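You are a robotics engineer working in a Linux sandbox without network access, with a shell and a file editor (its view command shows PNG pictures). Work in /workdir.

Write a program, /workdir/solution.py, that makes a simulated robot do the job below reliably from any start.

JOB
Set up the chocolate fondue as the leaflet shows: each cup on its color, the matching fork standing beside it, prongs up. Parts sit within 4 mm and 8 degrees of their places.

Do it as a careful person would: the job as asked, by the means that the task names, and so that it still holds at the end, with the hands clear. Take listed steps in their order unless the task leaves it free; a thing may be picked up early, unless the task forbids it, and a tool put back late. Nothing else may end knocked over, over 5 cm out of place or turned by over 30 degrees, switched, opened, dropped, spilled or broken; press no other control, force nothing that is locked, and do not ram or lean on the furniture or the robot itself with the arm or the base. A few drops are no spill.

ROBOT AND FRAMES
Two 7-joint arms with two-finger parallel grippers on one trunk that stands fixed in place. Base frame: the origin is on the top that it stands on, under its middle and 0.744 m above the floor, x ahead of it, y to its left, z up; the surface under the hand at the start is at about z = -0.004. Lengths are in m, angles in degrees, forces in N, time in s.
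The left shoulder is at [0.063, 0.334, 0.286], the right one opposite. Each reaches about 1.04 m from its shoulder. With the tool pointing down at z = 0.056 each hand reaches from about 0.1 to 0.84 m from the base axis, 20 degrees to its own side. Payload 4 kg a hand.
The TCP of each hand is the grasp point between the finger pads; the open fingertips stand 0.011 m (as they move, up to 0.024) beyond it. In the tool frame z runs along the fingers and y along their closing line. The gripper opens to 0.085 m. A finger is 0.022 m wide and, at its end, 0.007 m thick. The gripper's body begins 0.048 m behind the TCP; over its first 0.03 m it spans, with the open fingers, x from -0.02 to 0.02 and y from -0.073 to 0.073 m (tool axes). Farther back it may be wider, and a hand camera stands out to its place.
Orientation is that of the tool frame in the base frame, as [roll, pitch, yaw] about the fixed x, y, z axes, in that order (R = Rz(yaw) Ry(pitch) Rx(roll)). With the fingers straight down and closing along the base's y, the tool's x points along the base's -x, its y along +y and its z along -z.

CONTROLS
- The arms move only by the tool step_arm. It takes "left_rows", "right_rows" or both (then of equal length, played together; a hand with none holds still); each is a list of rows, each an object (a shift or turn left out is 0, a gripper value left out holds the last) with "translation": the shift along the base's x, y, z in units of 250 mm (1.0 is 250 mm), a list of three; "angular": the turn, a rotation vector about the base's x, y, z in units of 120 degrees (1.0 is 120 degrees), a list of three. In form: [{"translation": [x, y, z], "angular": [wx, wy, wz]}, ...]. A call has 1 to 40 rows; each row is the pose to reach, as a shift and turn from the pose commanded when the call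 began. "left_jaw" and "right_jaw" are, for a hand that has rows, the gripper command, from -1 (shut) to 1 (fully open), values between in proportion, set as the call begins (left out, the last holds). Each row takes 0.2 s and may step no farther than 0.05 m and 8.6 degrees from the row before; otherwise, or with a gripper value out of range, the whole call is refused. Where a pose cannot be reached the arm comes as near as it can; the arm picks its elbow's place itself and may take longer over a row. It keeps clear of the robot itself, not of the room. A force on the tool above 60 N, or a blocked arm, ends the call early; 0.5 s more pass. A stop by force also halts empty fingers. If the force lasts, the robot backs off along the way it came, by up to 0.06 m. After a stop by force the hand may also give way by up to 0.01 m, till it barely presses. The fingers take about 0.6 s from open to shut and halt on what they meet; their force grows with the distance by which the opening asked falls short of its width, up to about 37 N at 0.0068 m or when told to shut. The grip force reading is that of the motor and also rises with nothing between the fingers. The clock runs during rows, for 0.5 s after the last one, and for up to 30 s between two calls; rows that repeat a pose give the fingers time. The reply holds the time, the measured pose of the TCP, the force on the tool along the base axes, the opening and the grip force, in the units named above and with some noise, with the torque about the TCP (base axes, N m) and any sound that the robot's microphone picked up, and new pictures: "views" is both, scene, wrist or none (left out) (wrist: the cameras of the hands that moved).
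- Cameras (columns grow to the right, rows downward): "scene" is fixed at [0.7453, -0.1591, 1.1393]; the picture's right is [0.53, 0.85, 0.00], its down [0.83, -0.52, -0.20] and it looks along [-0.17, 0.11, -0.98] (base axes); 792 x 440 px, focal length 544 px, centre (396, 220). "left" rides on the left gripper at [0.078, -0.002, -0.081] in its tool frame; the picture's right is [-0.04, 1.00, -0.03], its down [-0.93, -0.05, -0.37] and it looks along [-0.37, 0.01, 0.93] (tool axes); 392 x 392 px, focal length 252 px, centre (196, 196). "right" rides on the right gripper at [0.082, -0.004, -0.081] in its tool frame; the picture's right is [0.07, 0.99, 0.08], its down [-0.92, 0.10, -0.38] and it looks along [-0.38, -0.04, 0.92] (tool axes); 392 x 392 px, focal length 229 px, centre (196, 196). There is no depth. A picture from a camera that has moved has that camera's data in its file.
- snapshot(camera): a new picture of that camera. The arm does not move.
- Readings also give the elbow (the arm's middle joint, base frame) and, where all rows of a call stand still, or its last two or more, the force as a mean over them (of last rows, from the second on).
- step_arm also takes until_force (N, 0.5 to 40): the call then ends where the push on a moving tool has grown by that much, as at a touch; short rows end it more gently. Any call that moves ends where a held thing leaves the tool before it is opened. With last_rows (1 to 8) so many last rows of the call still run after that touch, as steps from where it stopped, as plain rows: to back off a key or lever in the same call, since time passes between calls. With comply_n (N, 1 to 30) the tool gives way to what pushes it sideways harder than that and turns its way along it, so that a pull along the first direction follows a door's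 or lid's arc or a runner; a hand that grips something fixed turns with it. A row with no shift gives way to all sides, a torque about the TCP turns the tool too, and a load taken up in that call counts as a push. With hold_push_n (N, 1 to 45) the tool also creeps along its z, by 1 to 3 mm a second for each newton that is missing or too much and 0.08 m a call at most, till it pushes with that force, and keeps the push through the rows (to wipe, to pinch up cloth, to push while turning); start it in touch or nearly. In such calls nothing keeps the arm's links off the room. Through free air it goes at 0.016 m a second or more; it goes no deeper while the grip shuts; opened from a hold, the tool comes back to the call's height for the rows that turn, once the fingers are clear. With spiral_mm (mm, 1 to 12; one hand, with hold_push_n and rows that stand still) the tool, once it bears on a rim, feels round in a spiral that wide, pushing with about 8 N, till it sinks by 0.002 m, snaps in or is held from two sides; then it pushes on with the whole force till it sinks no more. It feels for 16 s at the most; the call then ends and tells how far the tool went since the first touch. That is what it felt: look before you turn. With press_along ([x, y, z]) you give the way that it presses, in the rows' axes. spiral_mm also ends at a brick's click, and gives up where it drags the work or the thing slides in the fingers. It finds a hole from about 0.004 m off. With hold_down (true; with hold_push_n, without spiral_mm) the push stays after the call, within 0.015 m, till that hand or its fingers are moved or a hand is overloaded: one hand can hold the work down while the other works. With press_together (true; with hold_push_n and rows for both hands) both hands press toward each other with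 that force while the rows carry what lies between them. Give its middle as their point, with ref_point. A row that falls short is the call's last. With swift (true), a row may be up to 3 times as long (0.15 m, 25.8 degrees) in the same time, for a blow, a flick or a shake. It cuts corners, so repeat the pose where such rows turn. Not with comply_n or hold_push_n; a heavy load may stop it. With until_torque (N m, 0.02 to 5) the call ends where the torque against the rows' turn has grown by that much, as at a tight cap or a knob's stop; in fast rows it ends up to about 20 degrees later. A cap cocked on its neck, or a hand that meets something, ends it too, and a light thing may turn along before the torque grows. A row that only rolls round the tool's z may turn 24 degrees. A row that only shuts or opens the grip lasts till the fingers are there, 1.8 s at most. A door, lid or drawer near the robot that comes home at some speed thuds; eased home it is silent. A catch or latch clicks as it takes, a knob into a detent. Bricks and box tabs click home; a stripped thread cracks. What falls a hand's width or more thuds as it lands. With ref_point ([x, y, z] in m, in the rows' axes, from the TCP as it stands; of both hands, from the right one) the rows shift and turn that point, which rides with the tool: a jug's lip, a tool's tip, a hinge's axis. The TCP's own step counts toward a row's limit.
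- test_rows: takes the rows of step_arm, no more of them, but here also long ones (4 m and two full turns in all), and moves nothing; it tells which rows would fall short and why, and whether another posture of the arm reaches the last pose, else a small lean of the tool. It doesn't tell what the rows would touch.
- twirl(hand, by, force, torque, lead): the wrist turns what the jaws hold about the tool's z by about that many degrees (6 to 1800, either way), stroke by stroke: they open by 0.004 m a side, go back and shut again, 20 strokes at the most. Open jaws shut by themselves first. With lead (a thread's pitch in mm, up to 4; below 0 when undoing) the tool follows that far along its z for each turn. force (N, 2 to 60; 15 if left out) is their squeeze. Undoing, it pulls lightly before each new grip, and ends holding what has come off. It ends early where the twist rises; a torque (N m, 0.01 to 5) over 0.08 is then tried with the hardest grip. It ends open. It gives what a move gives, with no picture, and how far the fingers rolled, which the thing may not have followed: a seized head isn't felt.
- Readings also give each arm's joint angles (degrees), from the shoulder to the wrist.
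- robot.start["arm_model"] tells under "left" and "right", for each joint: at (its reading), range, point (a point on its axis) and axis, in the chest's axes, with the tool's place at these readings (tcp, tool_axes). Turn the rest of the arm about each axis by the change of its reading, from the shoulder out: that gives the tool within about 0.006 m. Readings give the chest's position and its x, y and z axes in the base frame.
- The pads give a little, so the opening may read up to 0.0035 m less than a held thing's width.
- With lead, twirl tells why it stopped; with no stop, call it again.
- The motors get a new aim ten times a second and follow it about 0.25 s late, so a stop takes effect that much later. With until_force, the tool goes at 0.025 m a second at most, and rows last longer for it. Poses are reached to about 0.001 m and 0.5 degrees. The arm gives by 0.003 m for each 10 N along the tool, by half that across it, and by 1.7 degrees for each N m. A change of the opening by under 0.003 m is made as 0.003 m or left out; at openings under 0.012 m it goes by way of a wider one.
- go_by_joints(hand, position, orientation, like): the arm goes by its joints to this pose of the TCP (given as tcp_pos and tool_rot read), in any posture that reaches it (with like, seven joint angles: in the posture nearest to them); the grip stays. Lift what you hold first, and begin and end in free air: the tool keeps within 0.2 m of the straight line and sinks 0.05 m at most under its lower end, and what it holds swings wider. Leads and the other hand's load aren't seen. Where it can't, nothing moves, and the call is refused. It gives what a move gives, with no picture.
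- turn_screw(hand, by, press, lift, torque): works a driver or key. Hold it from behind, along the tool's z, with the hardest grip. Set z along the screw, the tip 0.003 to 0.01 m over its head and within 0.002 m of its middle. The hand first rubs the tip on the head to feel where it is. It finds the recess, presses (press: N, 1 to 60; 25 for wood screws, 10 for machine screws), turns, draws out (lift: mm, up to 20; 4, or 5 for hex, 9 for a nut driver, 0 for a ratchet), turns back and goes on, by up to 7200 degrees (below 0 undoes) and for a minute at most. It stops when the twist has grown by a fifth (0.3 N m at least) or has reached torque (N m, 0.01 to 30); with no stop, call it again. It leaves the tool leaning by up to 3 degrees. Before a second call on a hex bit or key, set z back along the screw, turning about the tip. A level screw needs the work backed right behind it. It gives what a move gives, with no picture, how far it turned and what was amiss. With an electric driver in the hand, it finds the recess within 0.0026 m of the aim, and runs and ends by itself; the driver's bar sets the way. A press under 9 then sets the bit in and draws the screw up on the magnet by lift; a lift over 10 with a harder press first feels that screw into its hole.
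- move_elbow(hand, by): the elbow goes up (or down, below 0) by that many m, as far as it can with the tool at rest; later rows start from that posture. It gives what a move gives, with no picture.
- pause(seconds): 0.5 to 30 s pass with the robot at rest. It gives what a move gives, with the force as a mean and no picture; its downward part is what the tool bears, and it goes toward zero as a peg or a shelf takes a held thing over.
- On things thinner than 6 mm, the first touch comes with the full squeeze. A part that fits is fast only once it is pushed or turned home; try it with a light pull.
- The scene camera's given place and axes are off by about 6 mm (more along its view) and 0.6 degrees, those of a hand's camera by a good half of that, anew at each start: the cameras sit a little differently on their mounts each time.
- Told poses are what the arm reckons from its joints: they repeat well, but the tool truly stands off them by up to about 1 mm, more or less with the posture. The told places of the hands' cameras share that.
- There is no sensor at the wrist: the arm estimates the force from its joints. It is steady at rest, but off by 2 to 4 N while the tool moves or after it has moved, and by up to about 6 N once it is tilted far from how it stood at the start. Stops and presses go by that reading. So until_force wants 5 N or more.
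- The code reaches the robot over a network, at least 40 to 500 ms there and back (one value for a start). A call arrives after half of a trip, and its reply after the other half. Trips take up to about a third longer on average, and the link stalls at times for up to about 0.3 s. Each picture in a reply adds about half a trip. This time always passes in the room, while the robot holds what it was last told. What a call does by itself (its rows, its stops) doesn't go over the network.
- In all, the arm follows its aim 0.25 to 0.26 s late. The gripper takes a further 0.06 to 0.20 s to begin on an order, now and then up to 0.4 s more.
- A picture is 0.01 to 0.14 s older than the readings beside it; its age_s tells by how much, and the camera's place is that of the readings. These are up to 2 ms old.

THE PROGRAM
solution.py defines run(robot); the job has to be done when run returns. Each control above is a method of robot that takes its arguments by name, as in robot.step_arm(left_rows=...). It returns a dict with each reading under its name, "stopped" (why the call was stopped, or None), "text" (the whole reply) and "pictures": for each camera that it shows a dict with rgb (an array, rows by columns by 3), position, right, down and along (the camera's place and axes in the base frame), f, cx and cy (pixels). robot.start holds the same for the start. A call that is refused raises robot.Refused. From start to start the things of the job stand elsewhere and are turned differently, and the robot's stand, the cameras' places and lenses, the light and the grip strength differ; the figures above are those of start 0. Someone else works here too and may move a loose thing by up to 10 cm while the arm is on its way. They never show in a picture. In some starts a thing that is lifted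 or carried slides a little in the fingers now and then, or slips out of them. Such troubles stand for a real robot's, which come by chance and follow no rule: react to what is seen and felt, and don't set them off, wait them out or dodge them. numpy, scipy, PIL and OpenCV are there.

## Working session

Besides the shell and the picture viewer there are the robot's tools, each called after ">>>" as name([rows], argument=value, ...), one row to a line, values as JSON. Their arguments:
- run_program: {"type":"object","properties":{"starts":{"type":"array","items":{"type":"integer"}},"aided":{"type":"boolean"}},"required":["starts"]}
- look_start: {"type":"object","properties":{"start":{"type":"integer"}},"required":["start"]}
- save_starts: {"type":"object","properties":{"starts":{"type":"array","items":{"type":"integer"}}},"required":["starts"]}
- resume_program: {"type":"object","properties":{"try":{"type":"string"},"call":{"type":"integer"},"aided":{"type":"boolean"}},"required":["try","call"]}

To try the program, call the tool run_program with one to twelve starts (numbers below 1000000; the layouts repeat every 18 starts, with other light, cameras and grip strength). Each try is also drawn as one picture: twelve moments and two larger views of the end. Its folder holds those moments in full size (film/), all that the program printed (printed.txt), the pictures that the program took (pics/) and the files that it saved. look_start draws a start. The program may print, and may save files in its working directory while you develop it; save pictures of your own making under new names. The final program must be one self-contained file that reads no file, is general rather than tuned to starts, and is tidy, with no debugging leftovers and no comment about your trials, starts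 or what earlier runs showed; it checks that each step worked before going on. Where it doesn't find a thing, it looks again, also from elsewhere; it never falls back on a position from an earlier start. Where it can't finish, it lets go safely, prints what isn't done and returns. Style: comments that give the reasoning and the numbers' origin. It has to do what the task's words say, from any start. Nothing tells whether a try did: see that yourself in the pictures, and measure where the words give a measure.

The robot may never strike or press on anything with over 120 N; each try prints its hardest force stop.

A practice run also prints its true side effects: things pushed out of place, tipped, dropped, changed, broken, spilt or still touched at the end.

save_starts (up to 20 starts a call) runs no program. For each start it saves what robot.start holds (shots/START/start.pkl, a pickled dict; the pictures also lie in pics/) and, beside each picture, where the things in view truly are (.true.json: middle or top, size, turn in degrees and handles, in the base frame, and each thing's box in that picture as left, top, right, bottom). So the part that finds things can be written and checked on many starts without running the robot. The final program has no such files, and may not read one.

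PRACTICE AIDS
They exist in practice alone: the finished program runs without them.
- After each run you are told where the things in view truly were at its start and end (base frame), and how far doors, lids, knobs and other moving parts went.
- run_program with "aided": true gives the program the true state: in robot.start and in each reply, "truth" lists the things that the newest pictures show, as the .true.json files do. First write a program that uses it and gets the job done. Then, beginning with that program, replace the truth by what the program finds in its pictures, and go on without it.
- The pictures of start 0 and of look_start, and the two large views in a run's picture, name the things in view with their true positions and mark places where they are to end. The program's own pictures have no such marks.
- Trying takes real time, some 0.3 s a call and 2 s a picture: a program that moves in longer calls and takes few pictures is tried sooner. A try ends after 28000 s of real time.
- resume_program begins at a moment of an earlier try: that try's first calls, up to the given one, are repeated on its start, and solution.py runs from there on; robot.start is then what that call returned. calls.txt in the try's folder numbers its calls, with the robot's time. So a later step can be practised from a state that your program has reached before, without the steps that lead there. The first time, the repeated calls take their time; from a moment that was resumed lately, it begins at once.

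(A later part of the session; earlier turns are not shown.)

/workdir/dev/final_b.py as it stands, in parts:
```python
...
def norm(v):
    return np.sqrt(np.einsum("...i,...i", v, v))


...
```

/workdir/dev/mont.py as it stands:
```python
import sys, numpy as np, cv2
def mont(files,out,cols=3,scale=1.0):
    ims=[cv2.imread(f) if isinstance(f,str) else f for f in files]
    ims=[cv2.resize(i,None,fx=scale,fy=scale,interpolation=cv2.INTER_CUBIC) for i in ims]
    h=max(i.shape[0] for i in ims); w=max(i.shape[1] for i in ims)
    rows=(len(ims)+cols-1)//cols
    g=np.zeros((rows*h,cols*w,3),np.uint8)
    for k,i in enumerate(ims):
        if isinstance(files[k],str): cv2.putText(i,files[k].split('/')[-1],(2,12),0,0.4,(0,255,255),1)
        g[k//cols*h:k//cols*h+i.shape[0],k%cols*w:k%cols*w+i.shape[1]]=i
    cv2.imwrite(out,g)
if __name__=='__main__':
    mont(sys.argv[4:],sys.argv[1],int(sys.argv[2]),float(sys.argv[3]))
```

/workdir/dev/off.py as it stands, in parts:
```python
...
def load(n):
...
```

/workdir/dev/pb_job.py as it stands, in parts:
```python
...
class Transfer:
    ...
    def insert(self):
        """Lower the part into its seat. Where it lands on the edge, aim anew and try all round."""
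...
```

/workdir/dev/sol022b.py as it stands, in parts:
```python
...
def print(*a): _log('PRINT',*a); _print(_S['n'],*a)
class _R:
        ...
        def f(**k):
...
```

View /tmp/end0.png

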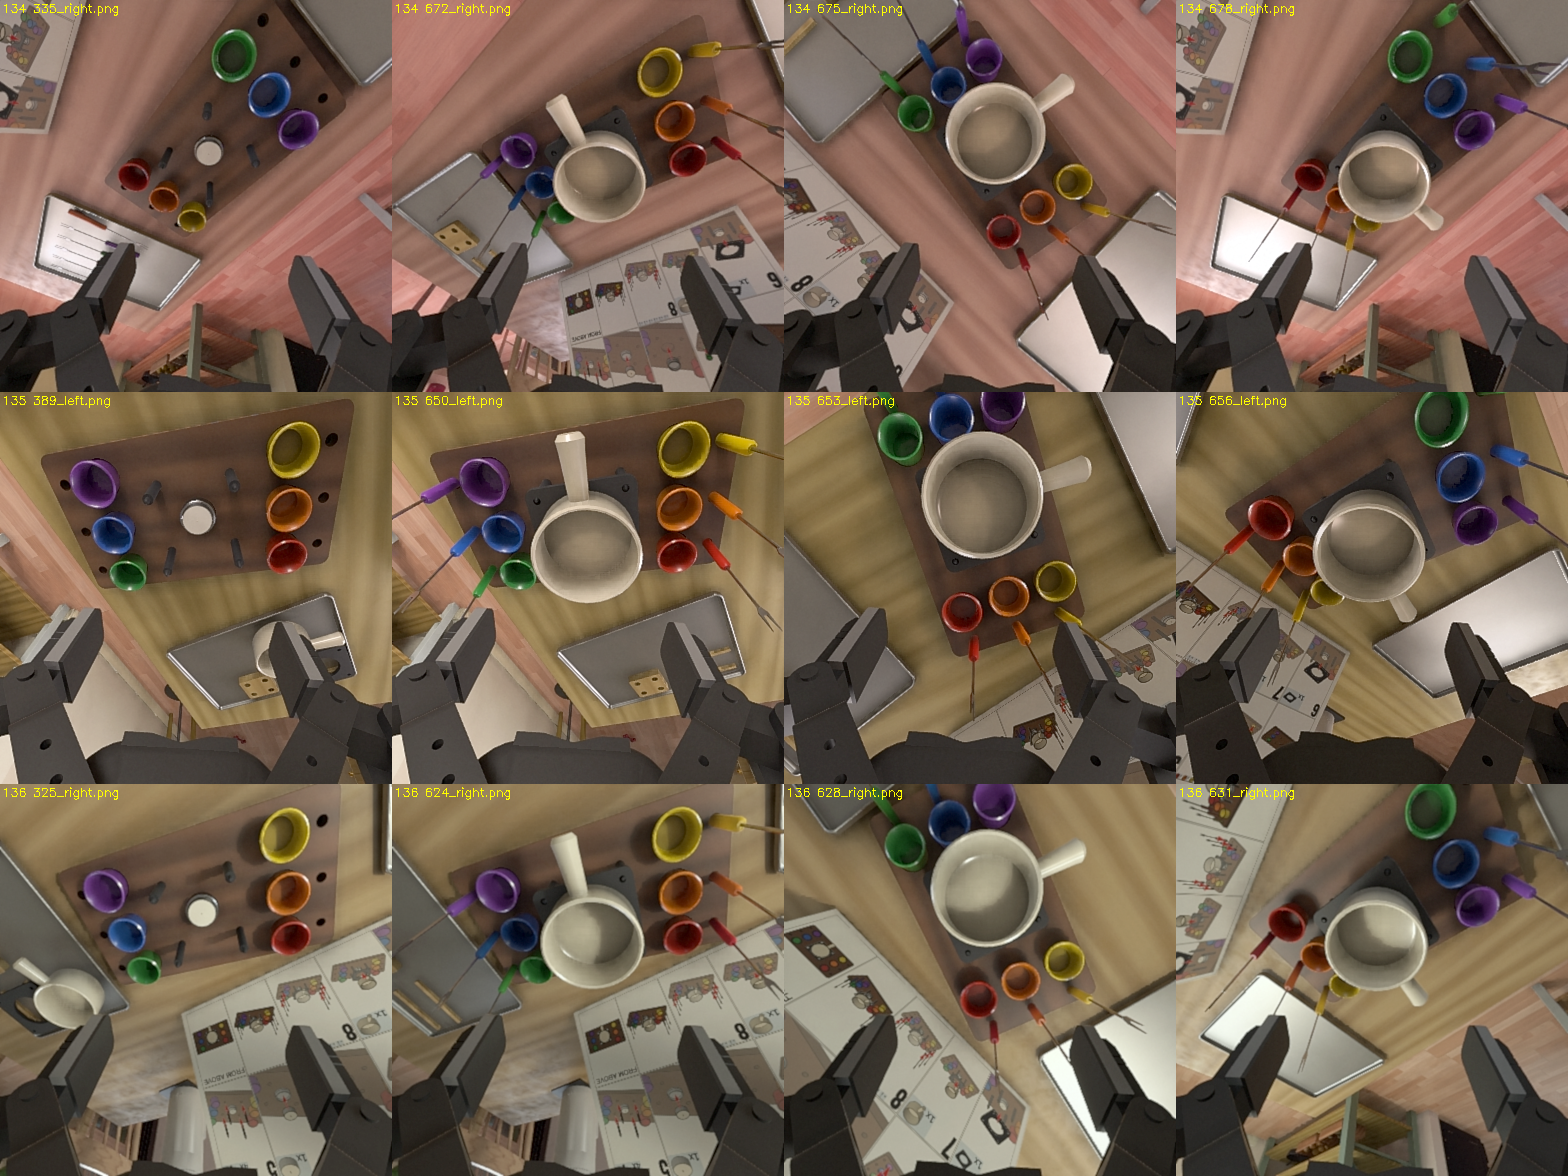

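View /tmp/end1.png

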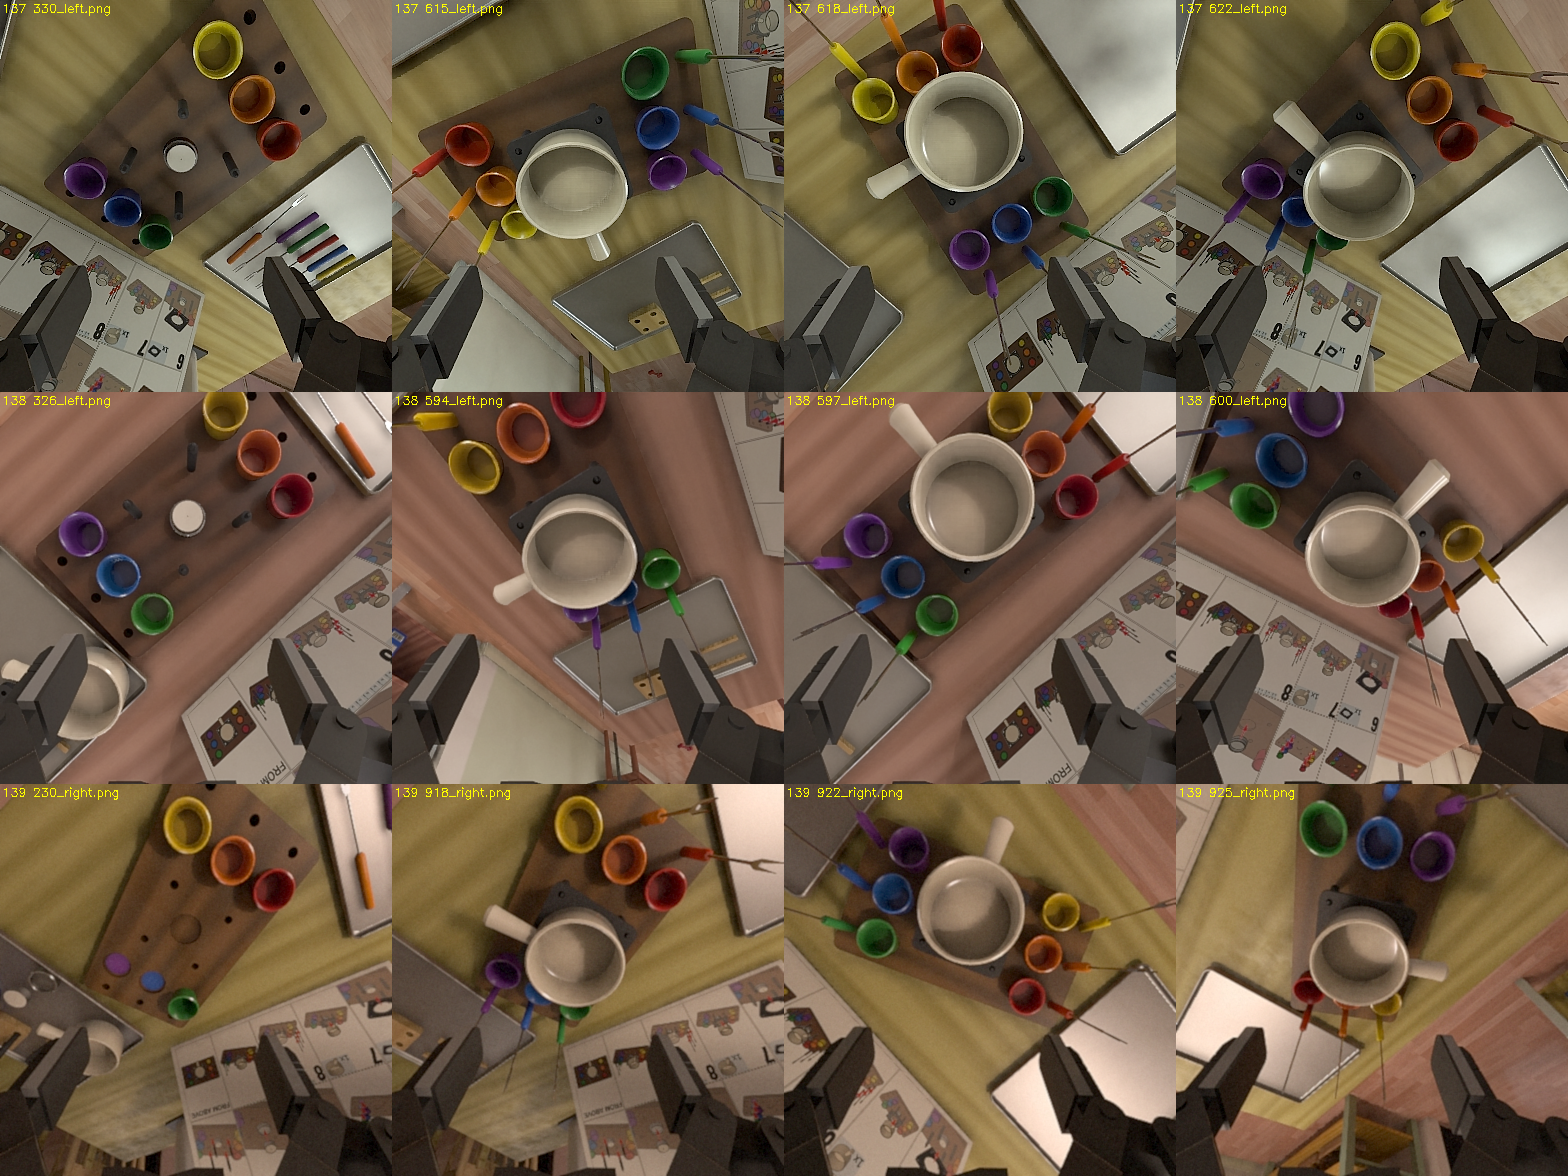

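View /tmp/end2.png

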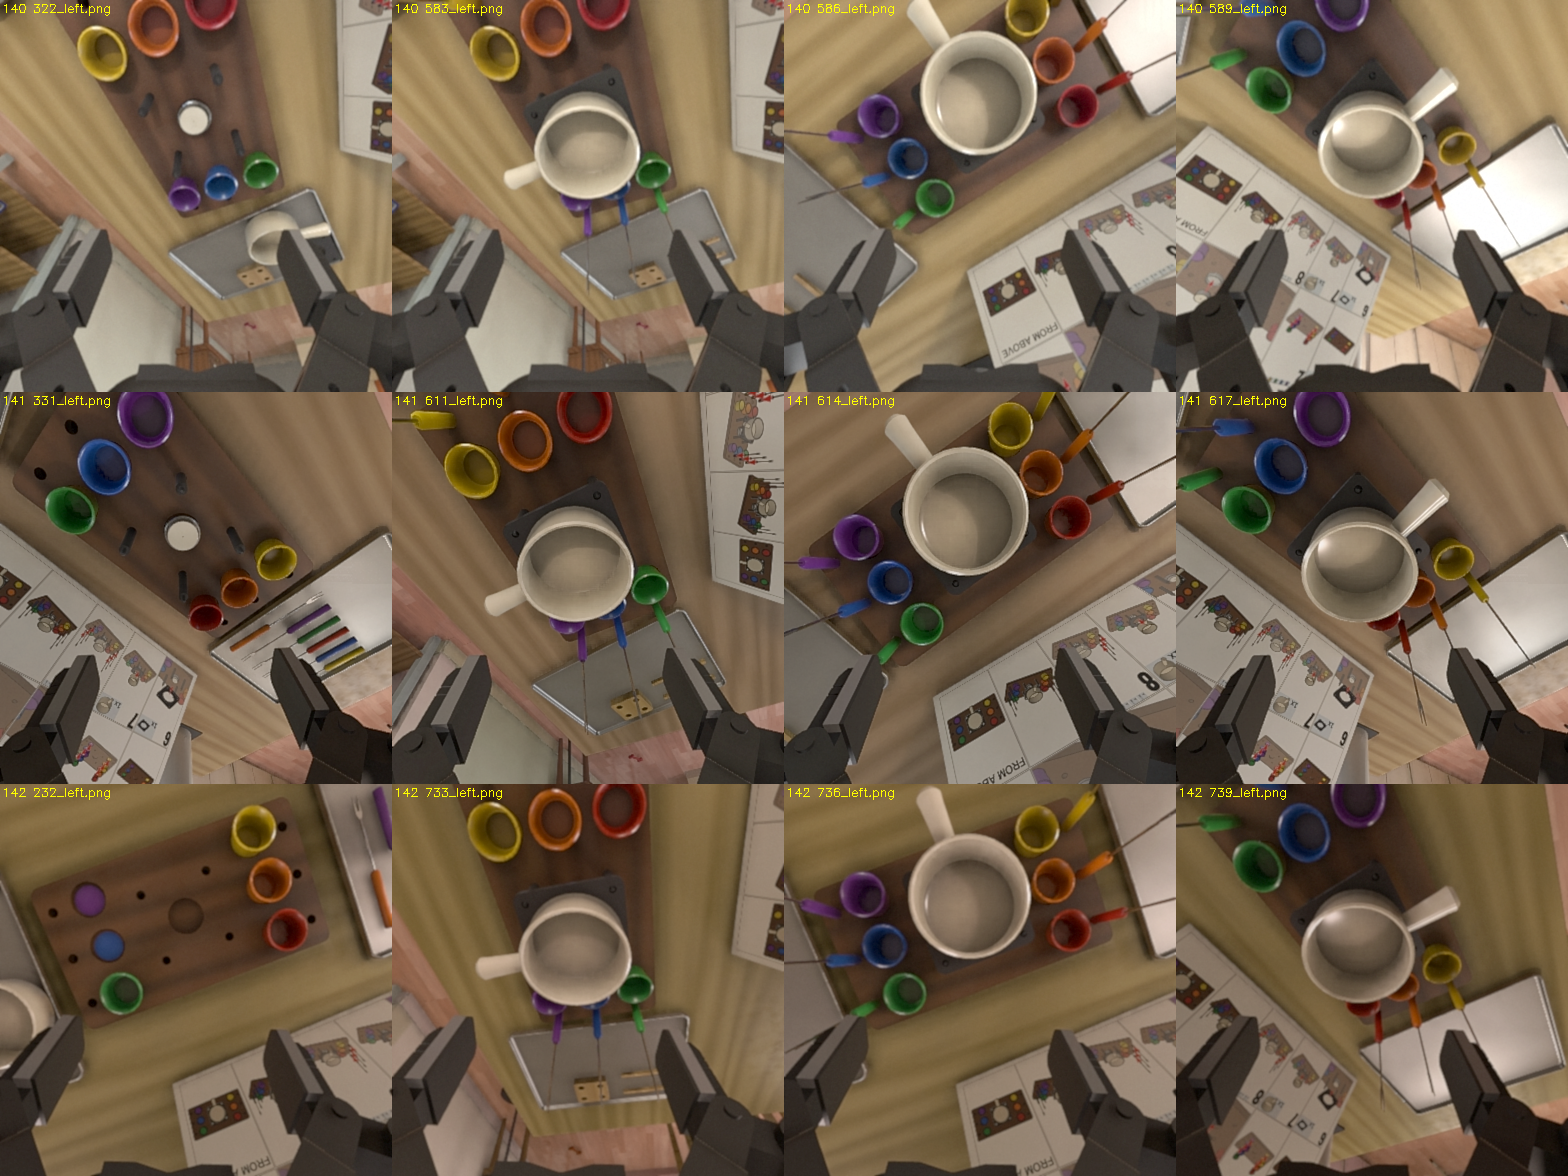

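View /tmp/end3.png

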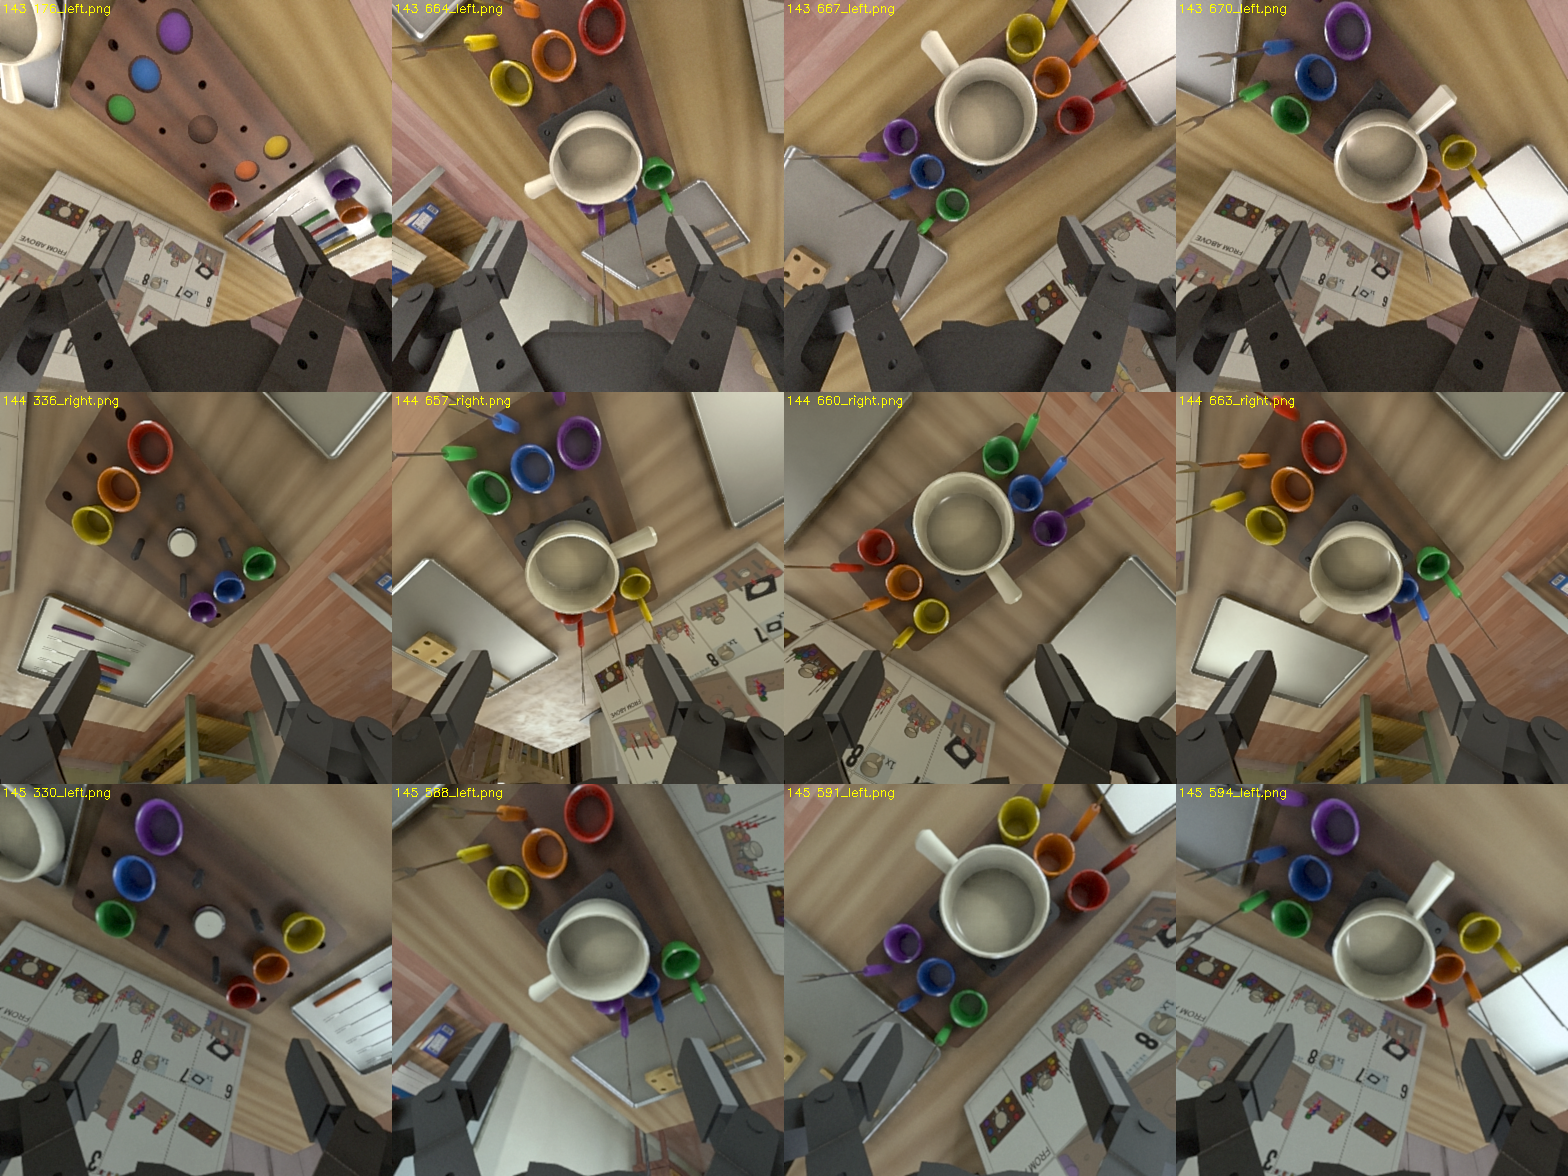

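```bash
cd /workdir; cat > /tmp/m2.py <<'E'
import glob,cv2,json,numpy as np,sys
sys.path.insert(0,'dev')
from mont import mont
def ld(f,s):
    i=cv2.imread(f); i=np.clip((i/255.)**0.7*255,0,255).astype(np.uint8)
    cv2.putText(i,f'{s} '+f.split('/')[-1],(2,14),0,0.55,(0,255,255),1); return i
ims=[]
for s in (139,142,143):
    fs=sorted(glob.glob(f'runs/037_start{s}/pics/*.png'))
    pos=[np.array(json.load(open(f[:-4]+'.json'))['position']) for f in fs]
    c=[fs[i] for i in range(len(fs)//3,len(fs)-3) if min(np.linalg.norm(pos[i]-pos[j]) for j in (-1,-2,-3))<0.02]
    print(s,[x.split('/')[-1] for x in c])
print([f.split('/')[-1][:-4] for f in sorted(glob.glob('runs/037_start142/pics/*.png'))])
E
python /tmp/m2.py
```

```text
139 ['230_right.png', '234_right.png', '237_right.png', '385_right.png', '388_right.png', '391_right.png', '742_left.png', '757_right.png', '778_right.png', '781_right.png', '784_right.png']
142 ['229_left.png', '232_left.png', '236_left.png', '330_left.png', '333_left.png', '336_left.png', '454_left.png', '457_left.png', '460_left.png']
143 ['169_left.png', '172_left.png', '176_left.png', '383_left.png', '387_left.png', '390_left.png']
['000_left', '000_right', '000_scene', '009_left', '012_left', '014_left', '016_left', '019_left', '021_left', '027_left', '031_left', '034_left', '038_left', '042_left', '046_left', '053_right', '055_right', '057_right', '060_right', '062_right', '064_right', '070_right', '074_right', '078_right', '081_right', '085_right', '091_right', '097_left', '107_left', '112_left', '118_right', '127_right', '133_right', '139_left', '148_left', '153_left', '159_right', '168_right', '173_right', '179_left', '184_left', '186_left', '188_left', '191_left', '193_left', '195_left', '200_right', '202_right', '205_right', '207_right',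 '209_right', '211_right', '217_left', '220_left', '224_left', '229_left', '232_left', '236_left', '240_left', '246_left', '252_left', '257_right', '265_right', '270_right', '276_left', '286_left', '288_left', '290_left', '292_left', '294_left', '296_left', '302_right', '304_right', '306_right', '308_right', '310_right', '312_right', '318_left', '321_left', '324_left', '330_left', '333_left', '336_left', '340_left', '343_left', '347_left', '354_left', '359_left', '363_left', '374_left', '379_left', '382_left', '392_left', '397_left', '400_left', '409_left', '415_left', '418_left', '427_left', '432_left', '435_left', '445_left', '450_left', '454_left', '457_left', '460_left', '463_left', '472_left', '477_left', '480_left', '489_left', '497_left', '500_left', '503_left', '509_right', '520_right', '527_right', '537_right', '543_right', '549_right', '559_right', '564_right', '573_left', '583_left', '588_left', '595_left', '605_left', '610_left', '617_right', '633_right', '638_right', '644_right', '655_right', '660_right', '665_left', '676_right', '688_left', '699_left', '710_right', '720_right', '733_left', '736_left', '739_left']
```

```bash
cd /workdir; cat >> /tmp/m2.py <<'E'
L=[(142,n) for n in ('276_left','290_left','318_left','336_left','340_left','343_left','347_left','354_left','363_left','457_left')]+[(143,'387_left'),(139,'388_right')]
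mont([ld(f'runs/037_start{s}/pics/{n}.png',s) for s,n in L],'/tmp/e.png',4,1.0)
E
python /tmp/m2.py >/dev/null; for s in 134 135 136 137 138 139 140 141 142 143 144 145; do echo "== $s"; cat runs/037_start$s/printed.txt; cmp runs/037_start$s/solution.py solution.py; done; grep -nE "open\(|pickle|truth|imwrite|start [0-9]|run [0-9]|TODO|debug" solution.py
```

```text
== 134
The fondue is set up.
== 135
holder: the fingers did not close on it
The fondue is set up.
== 136
The fondue is set up.
== 137
The fondue is set up.
== 138
The fondue is set up.
== 139
blue cup: it is no longer where it was
green fork: it does not sit right
The fondue is set up.
== 140
The fondue is set up.
== 141
The fondue is set up.
== 142
blue cup: it is no longer where it was
holder: stopped in row 2 (left hand): the held thing left the tool; the commanded pose is now the measured one
The fondue is set up.
== 143
orange cup: it is no longer where it was
The fondue is set up.
== 144
The fondue is set up.
== 145
The fondue is set up.
```

View /tmp/e.png

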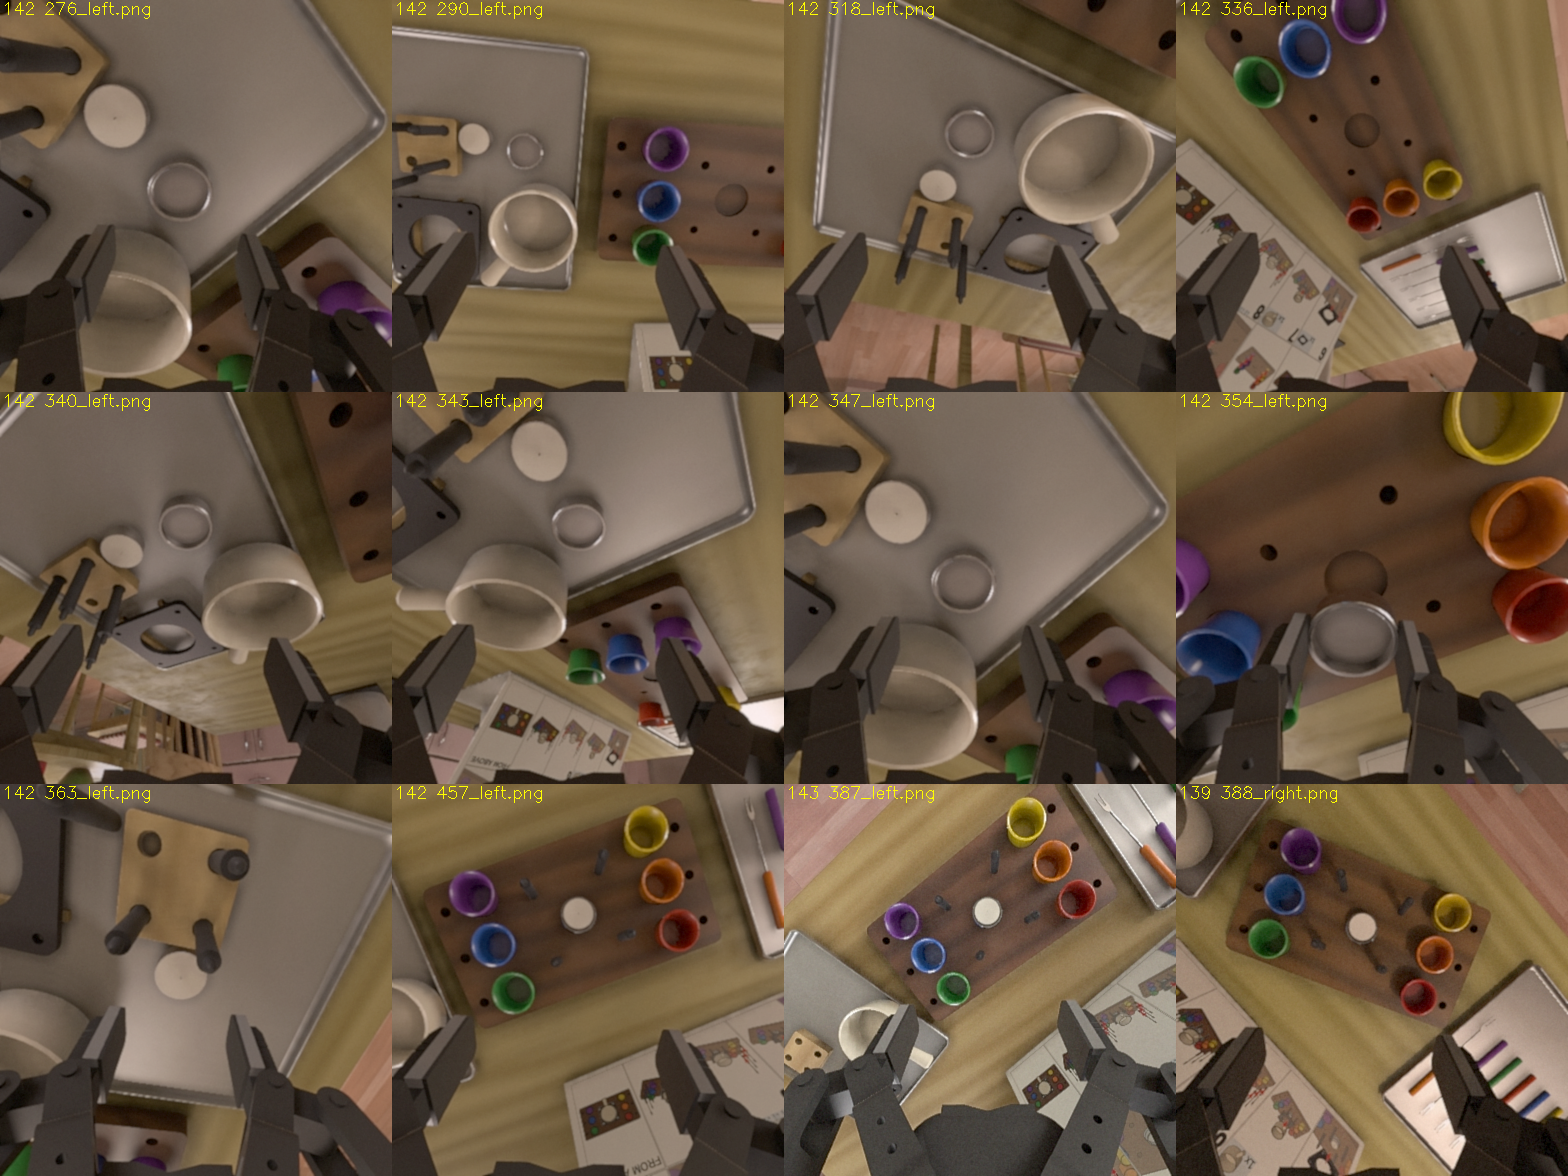

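```bash
cd /workdir; cat >> /tmp/m2.py <<'E'
L=[(142,n) for n in ('009_left','012_left','014_left','016_left','019_left','021_left','139_left','184_left','186_left','188_left','240_left','374_left')]
mont([ld(f'runs/037_start{s}/pics/{n}.png',s) for s,n in L],'/tmp/e.png',4,1.0)
E
python /tmp/m2.py >/dev/null
```

```text
(no output)
```

View /tmp/e.png

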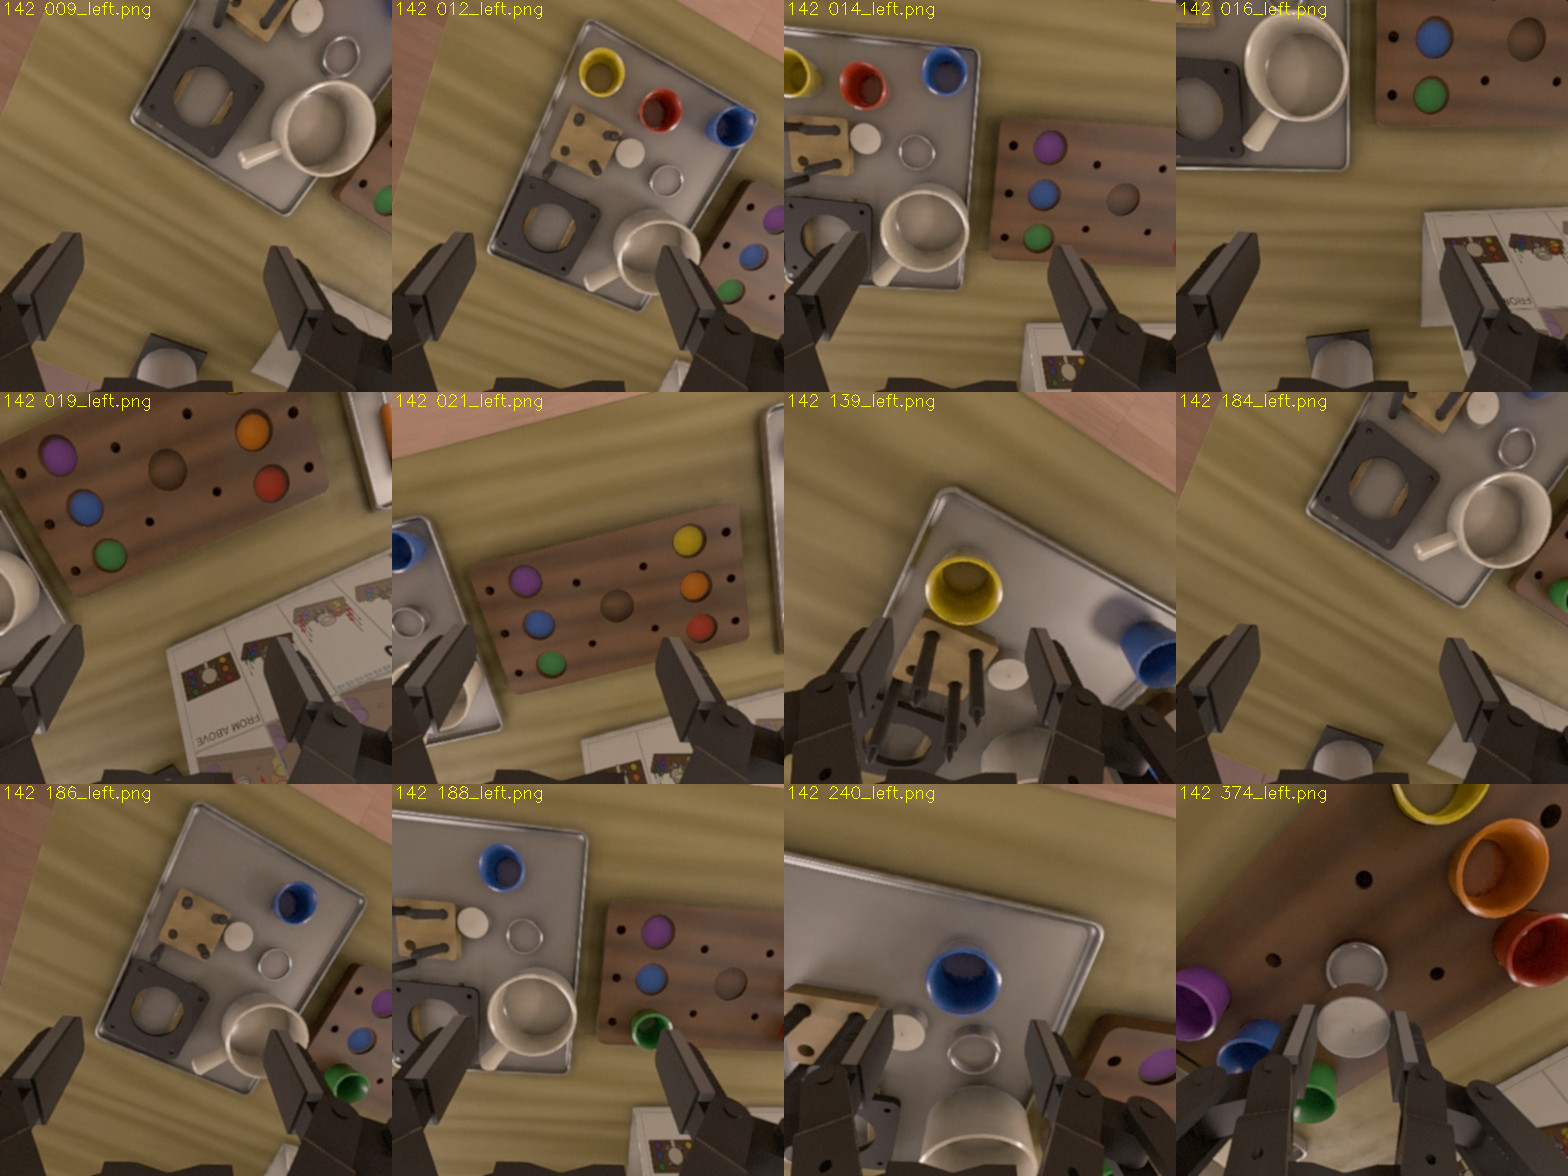

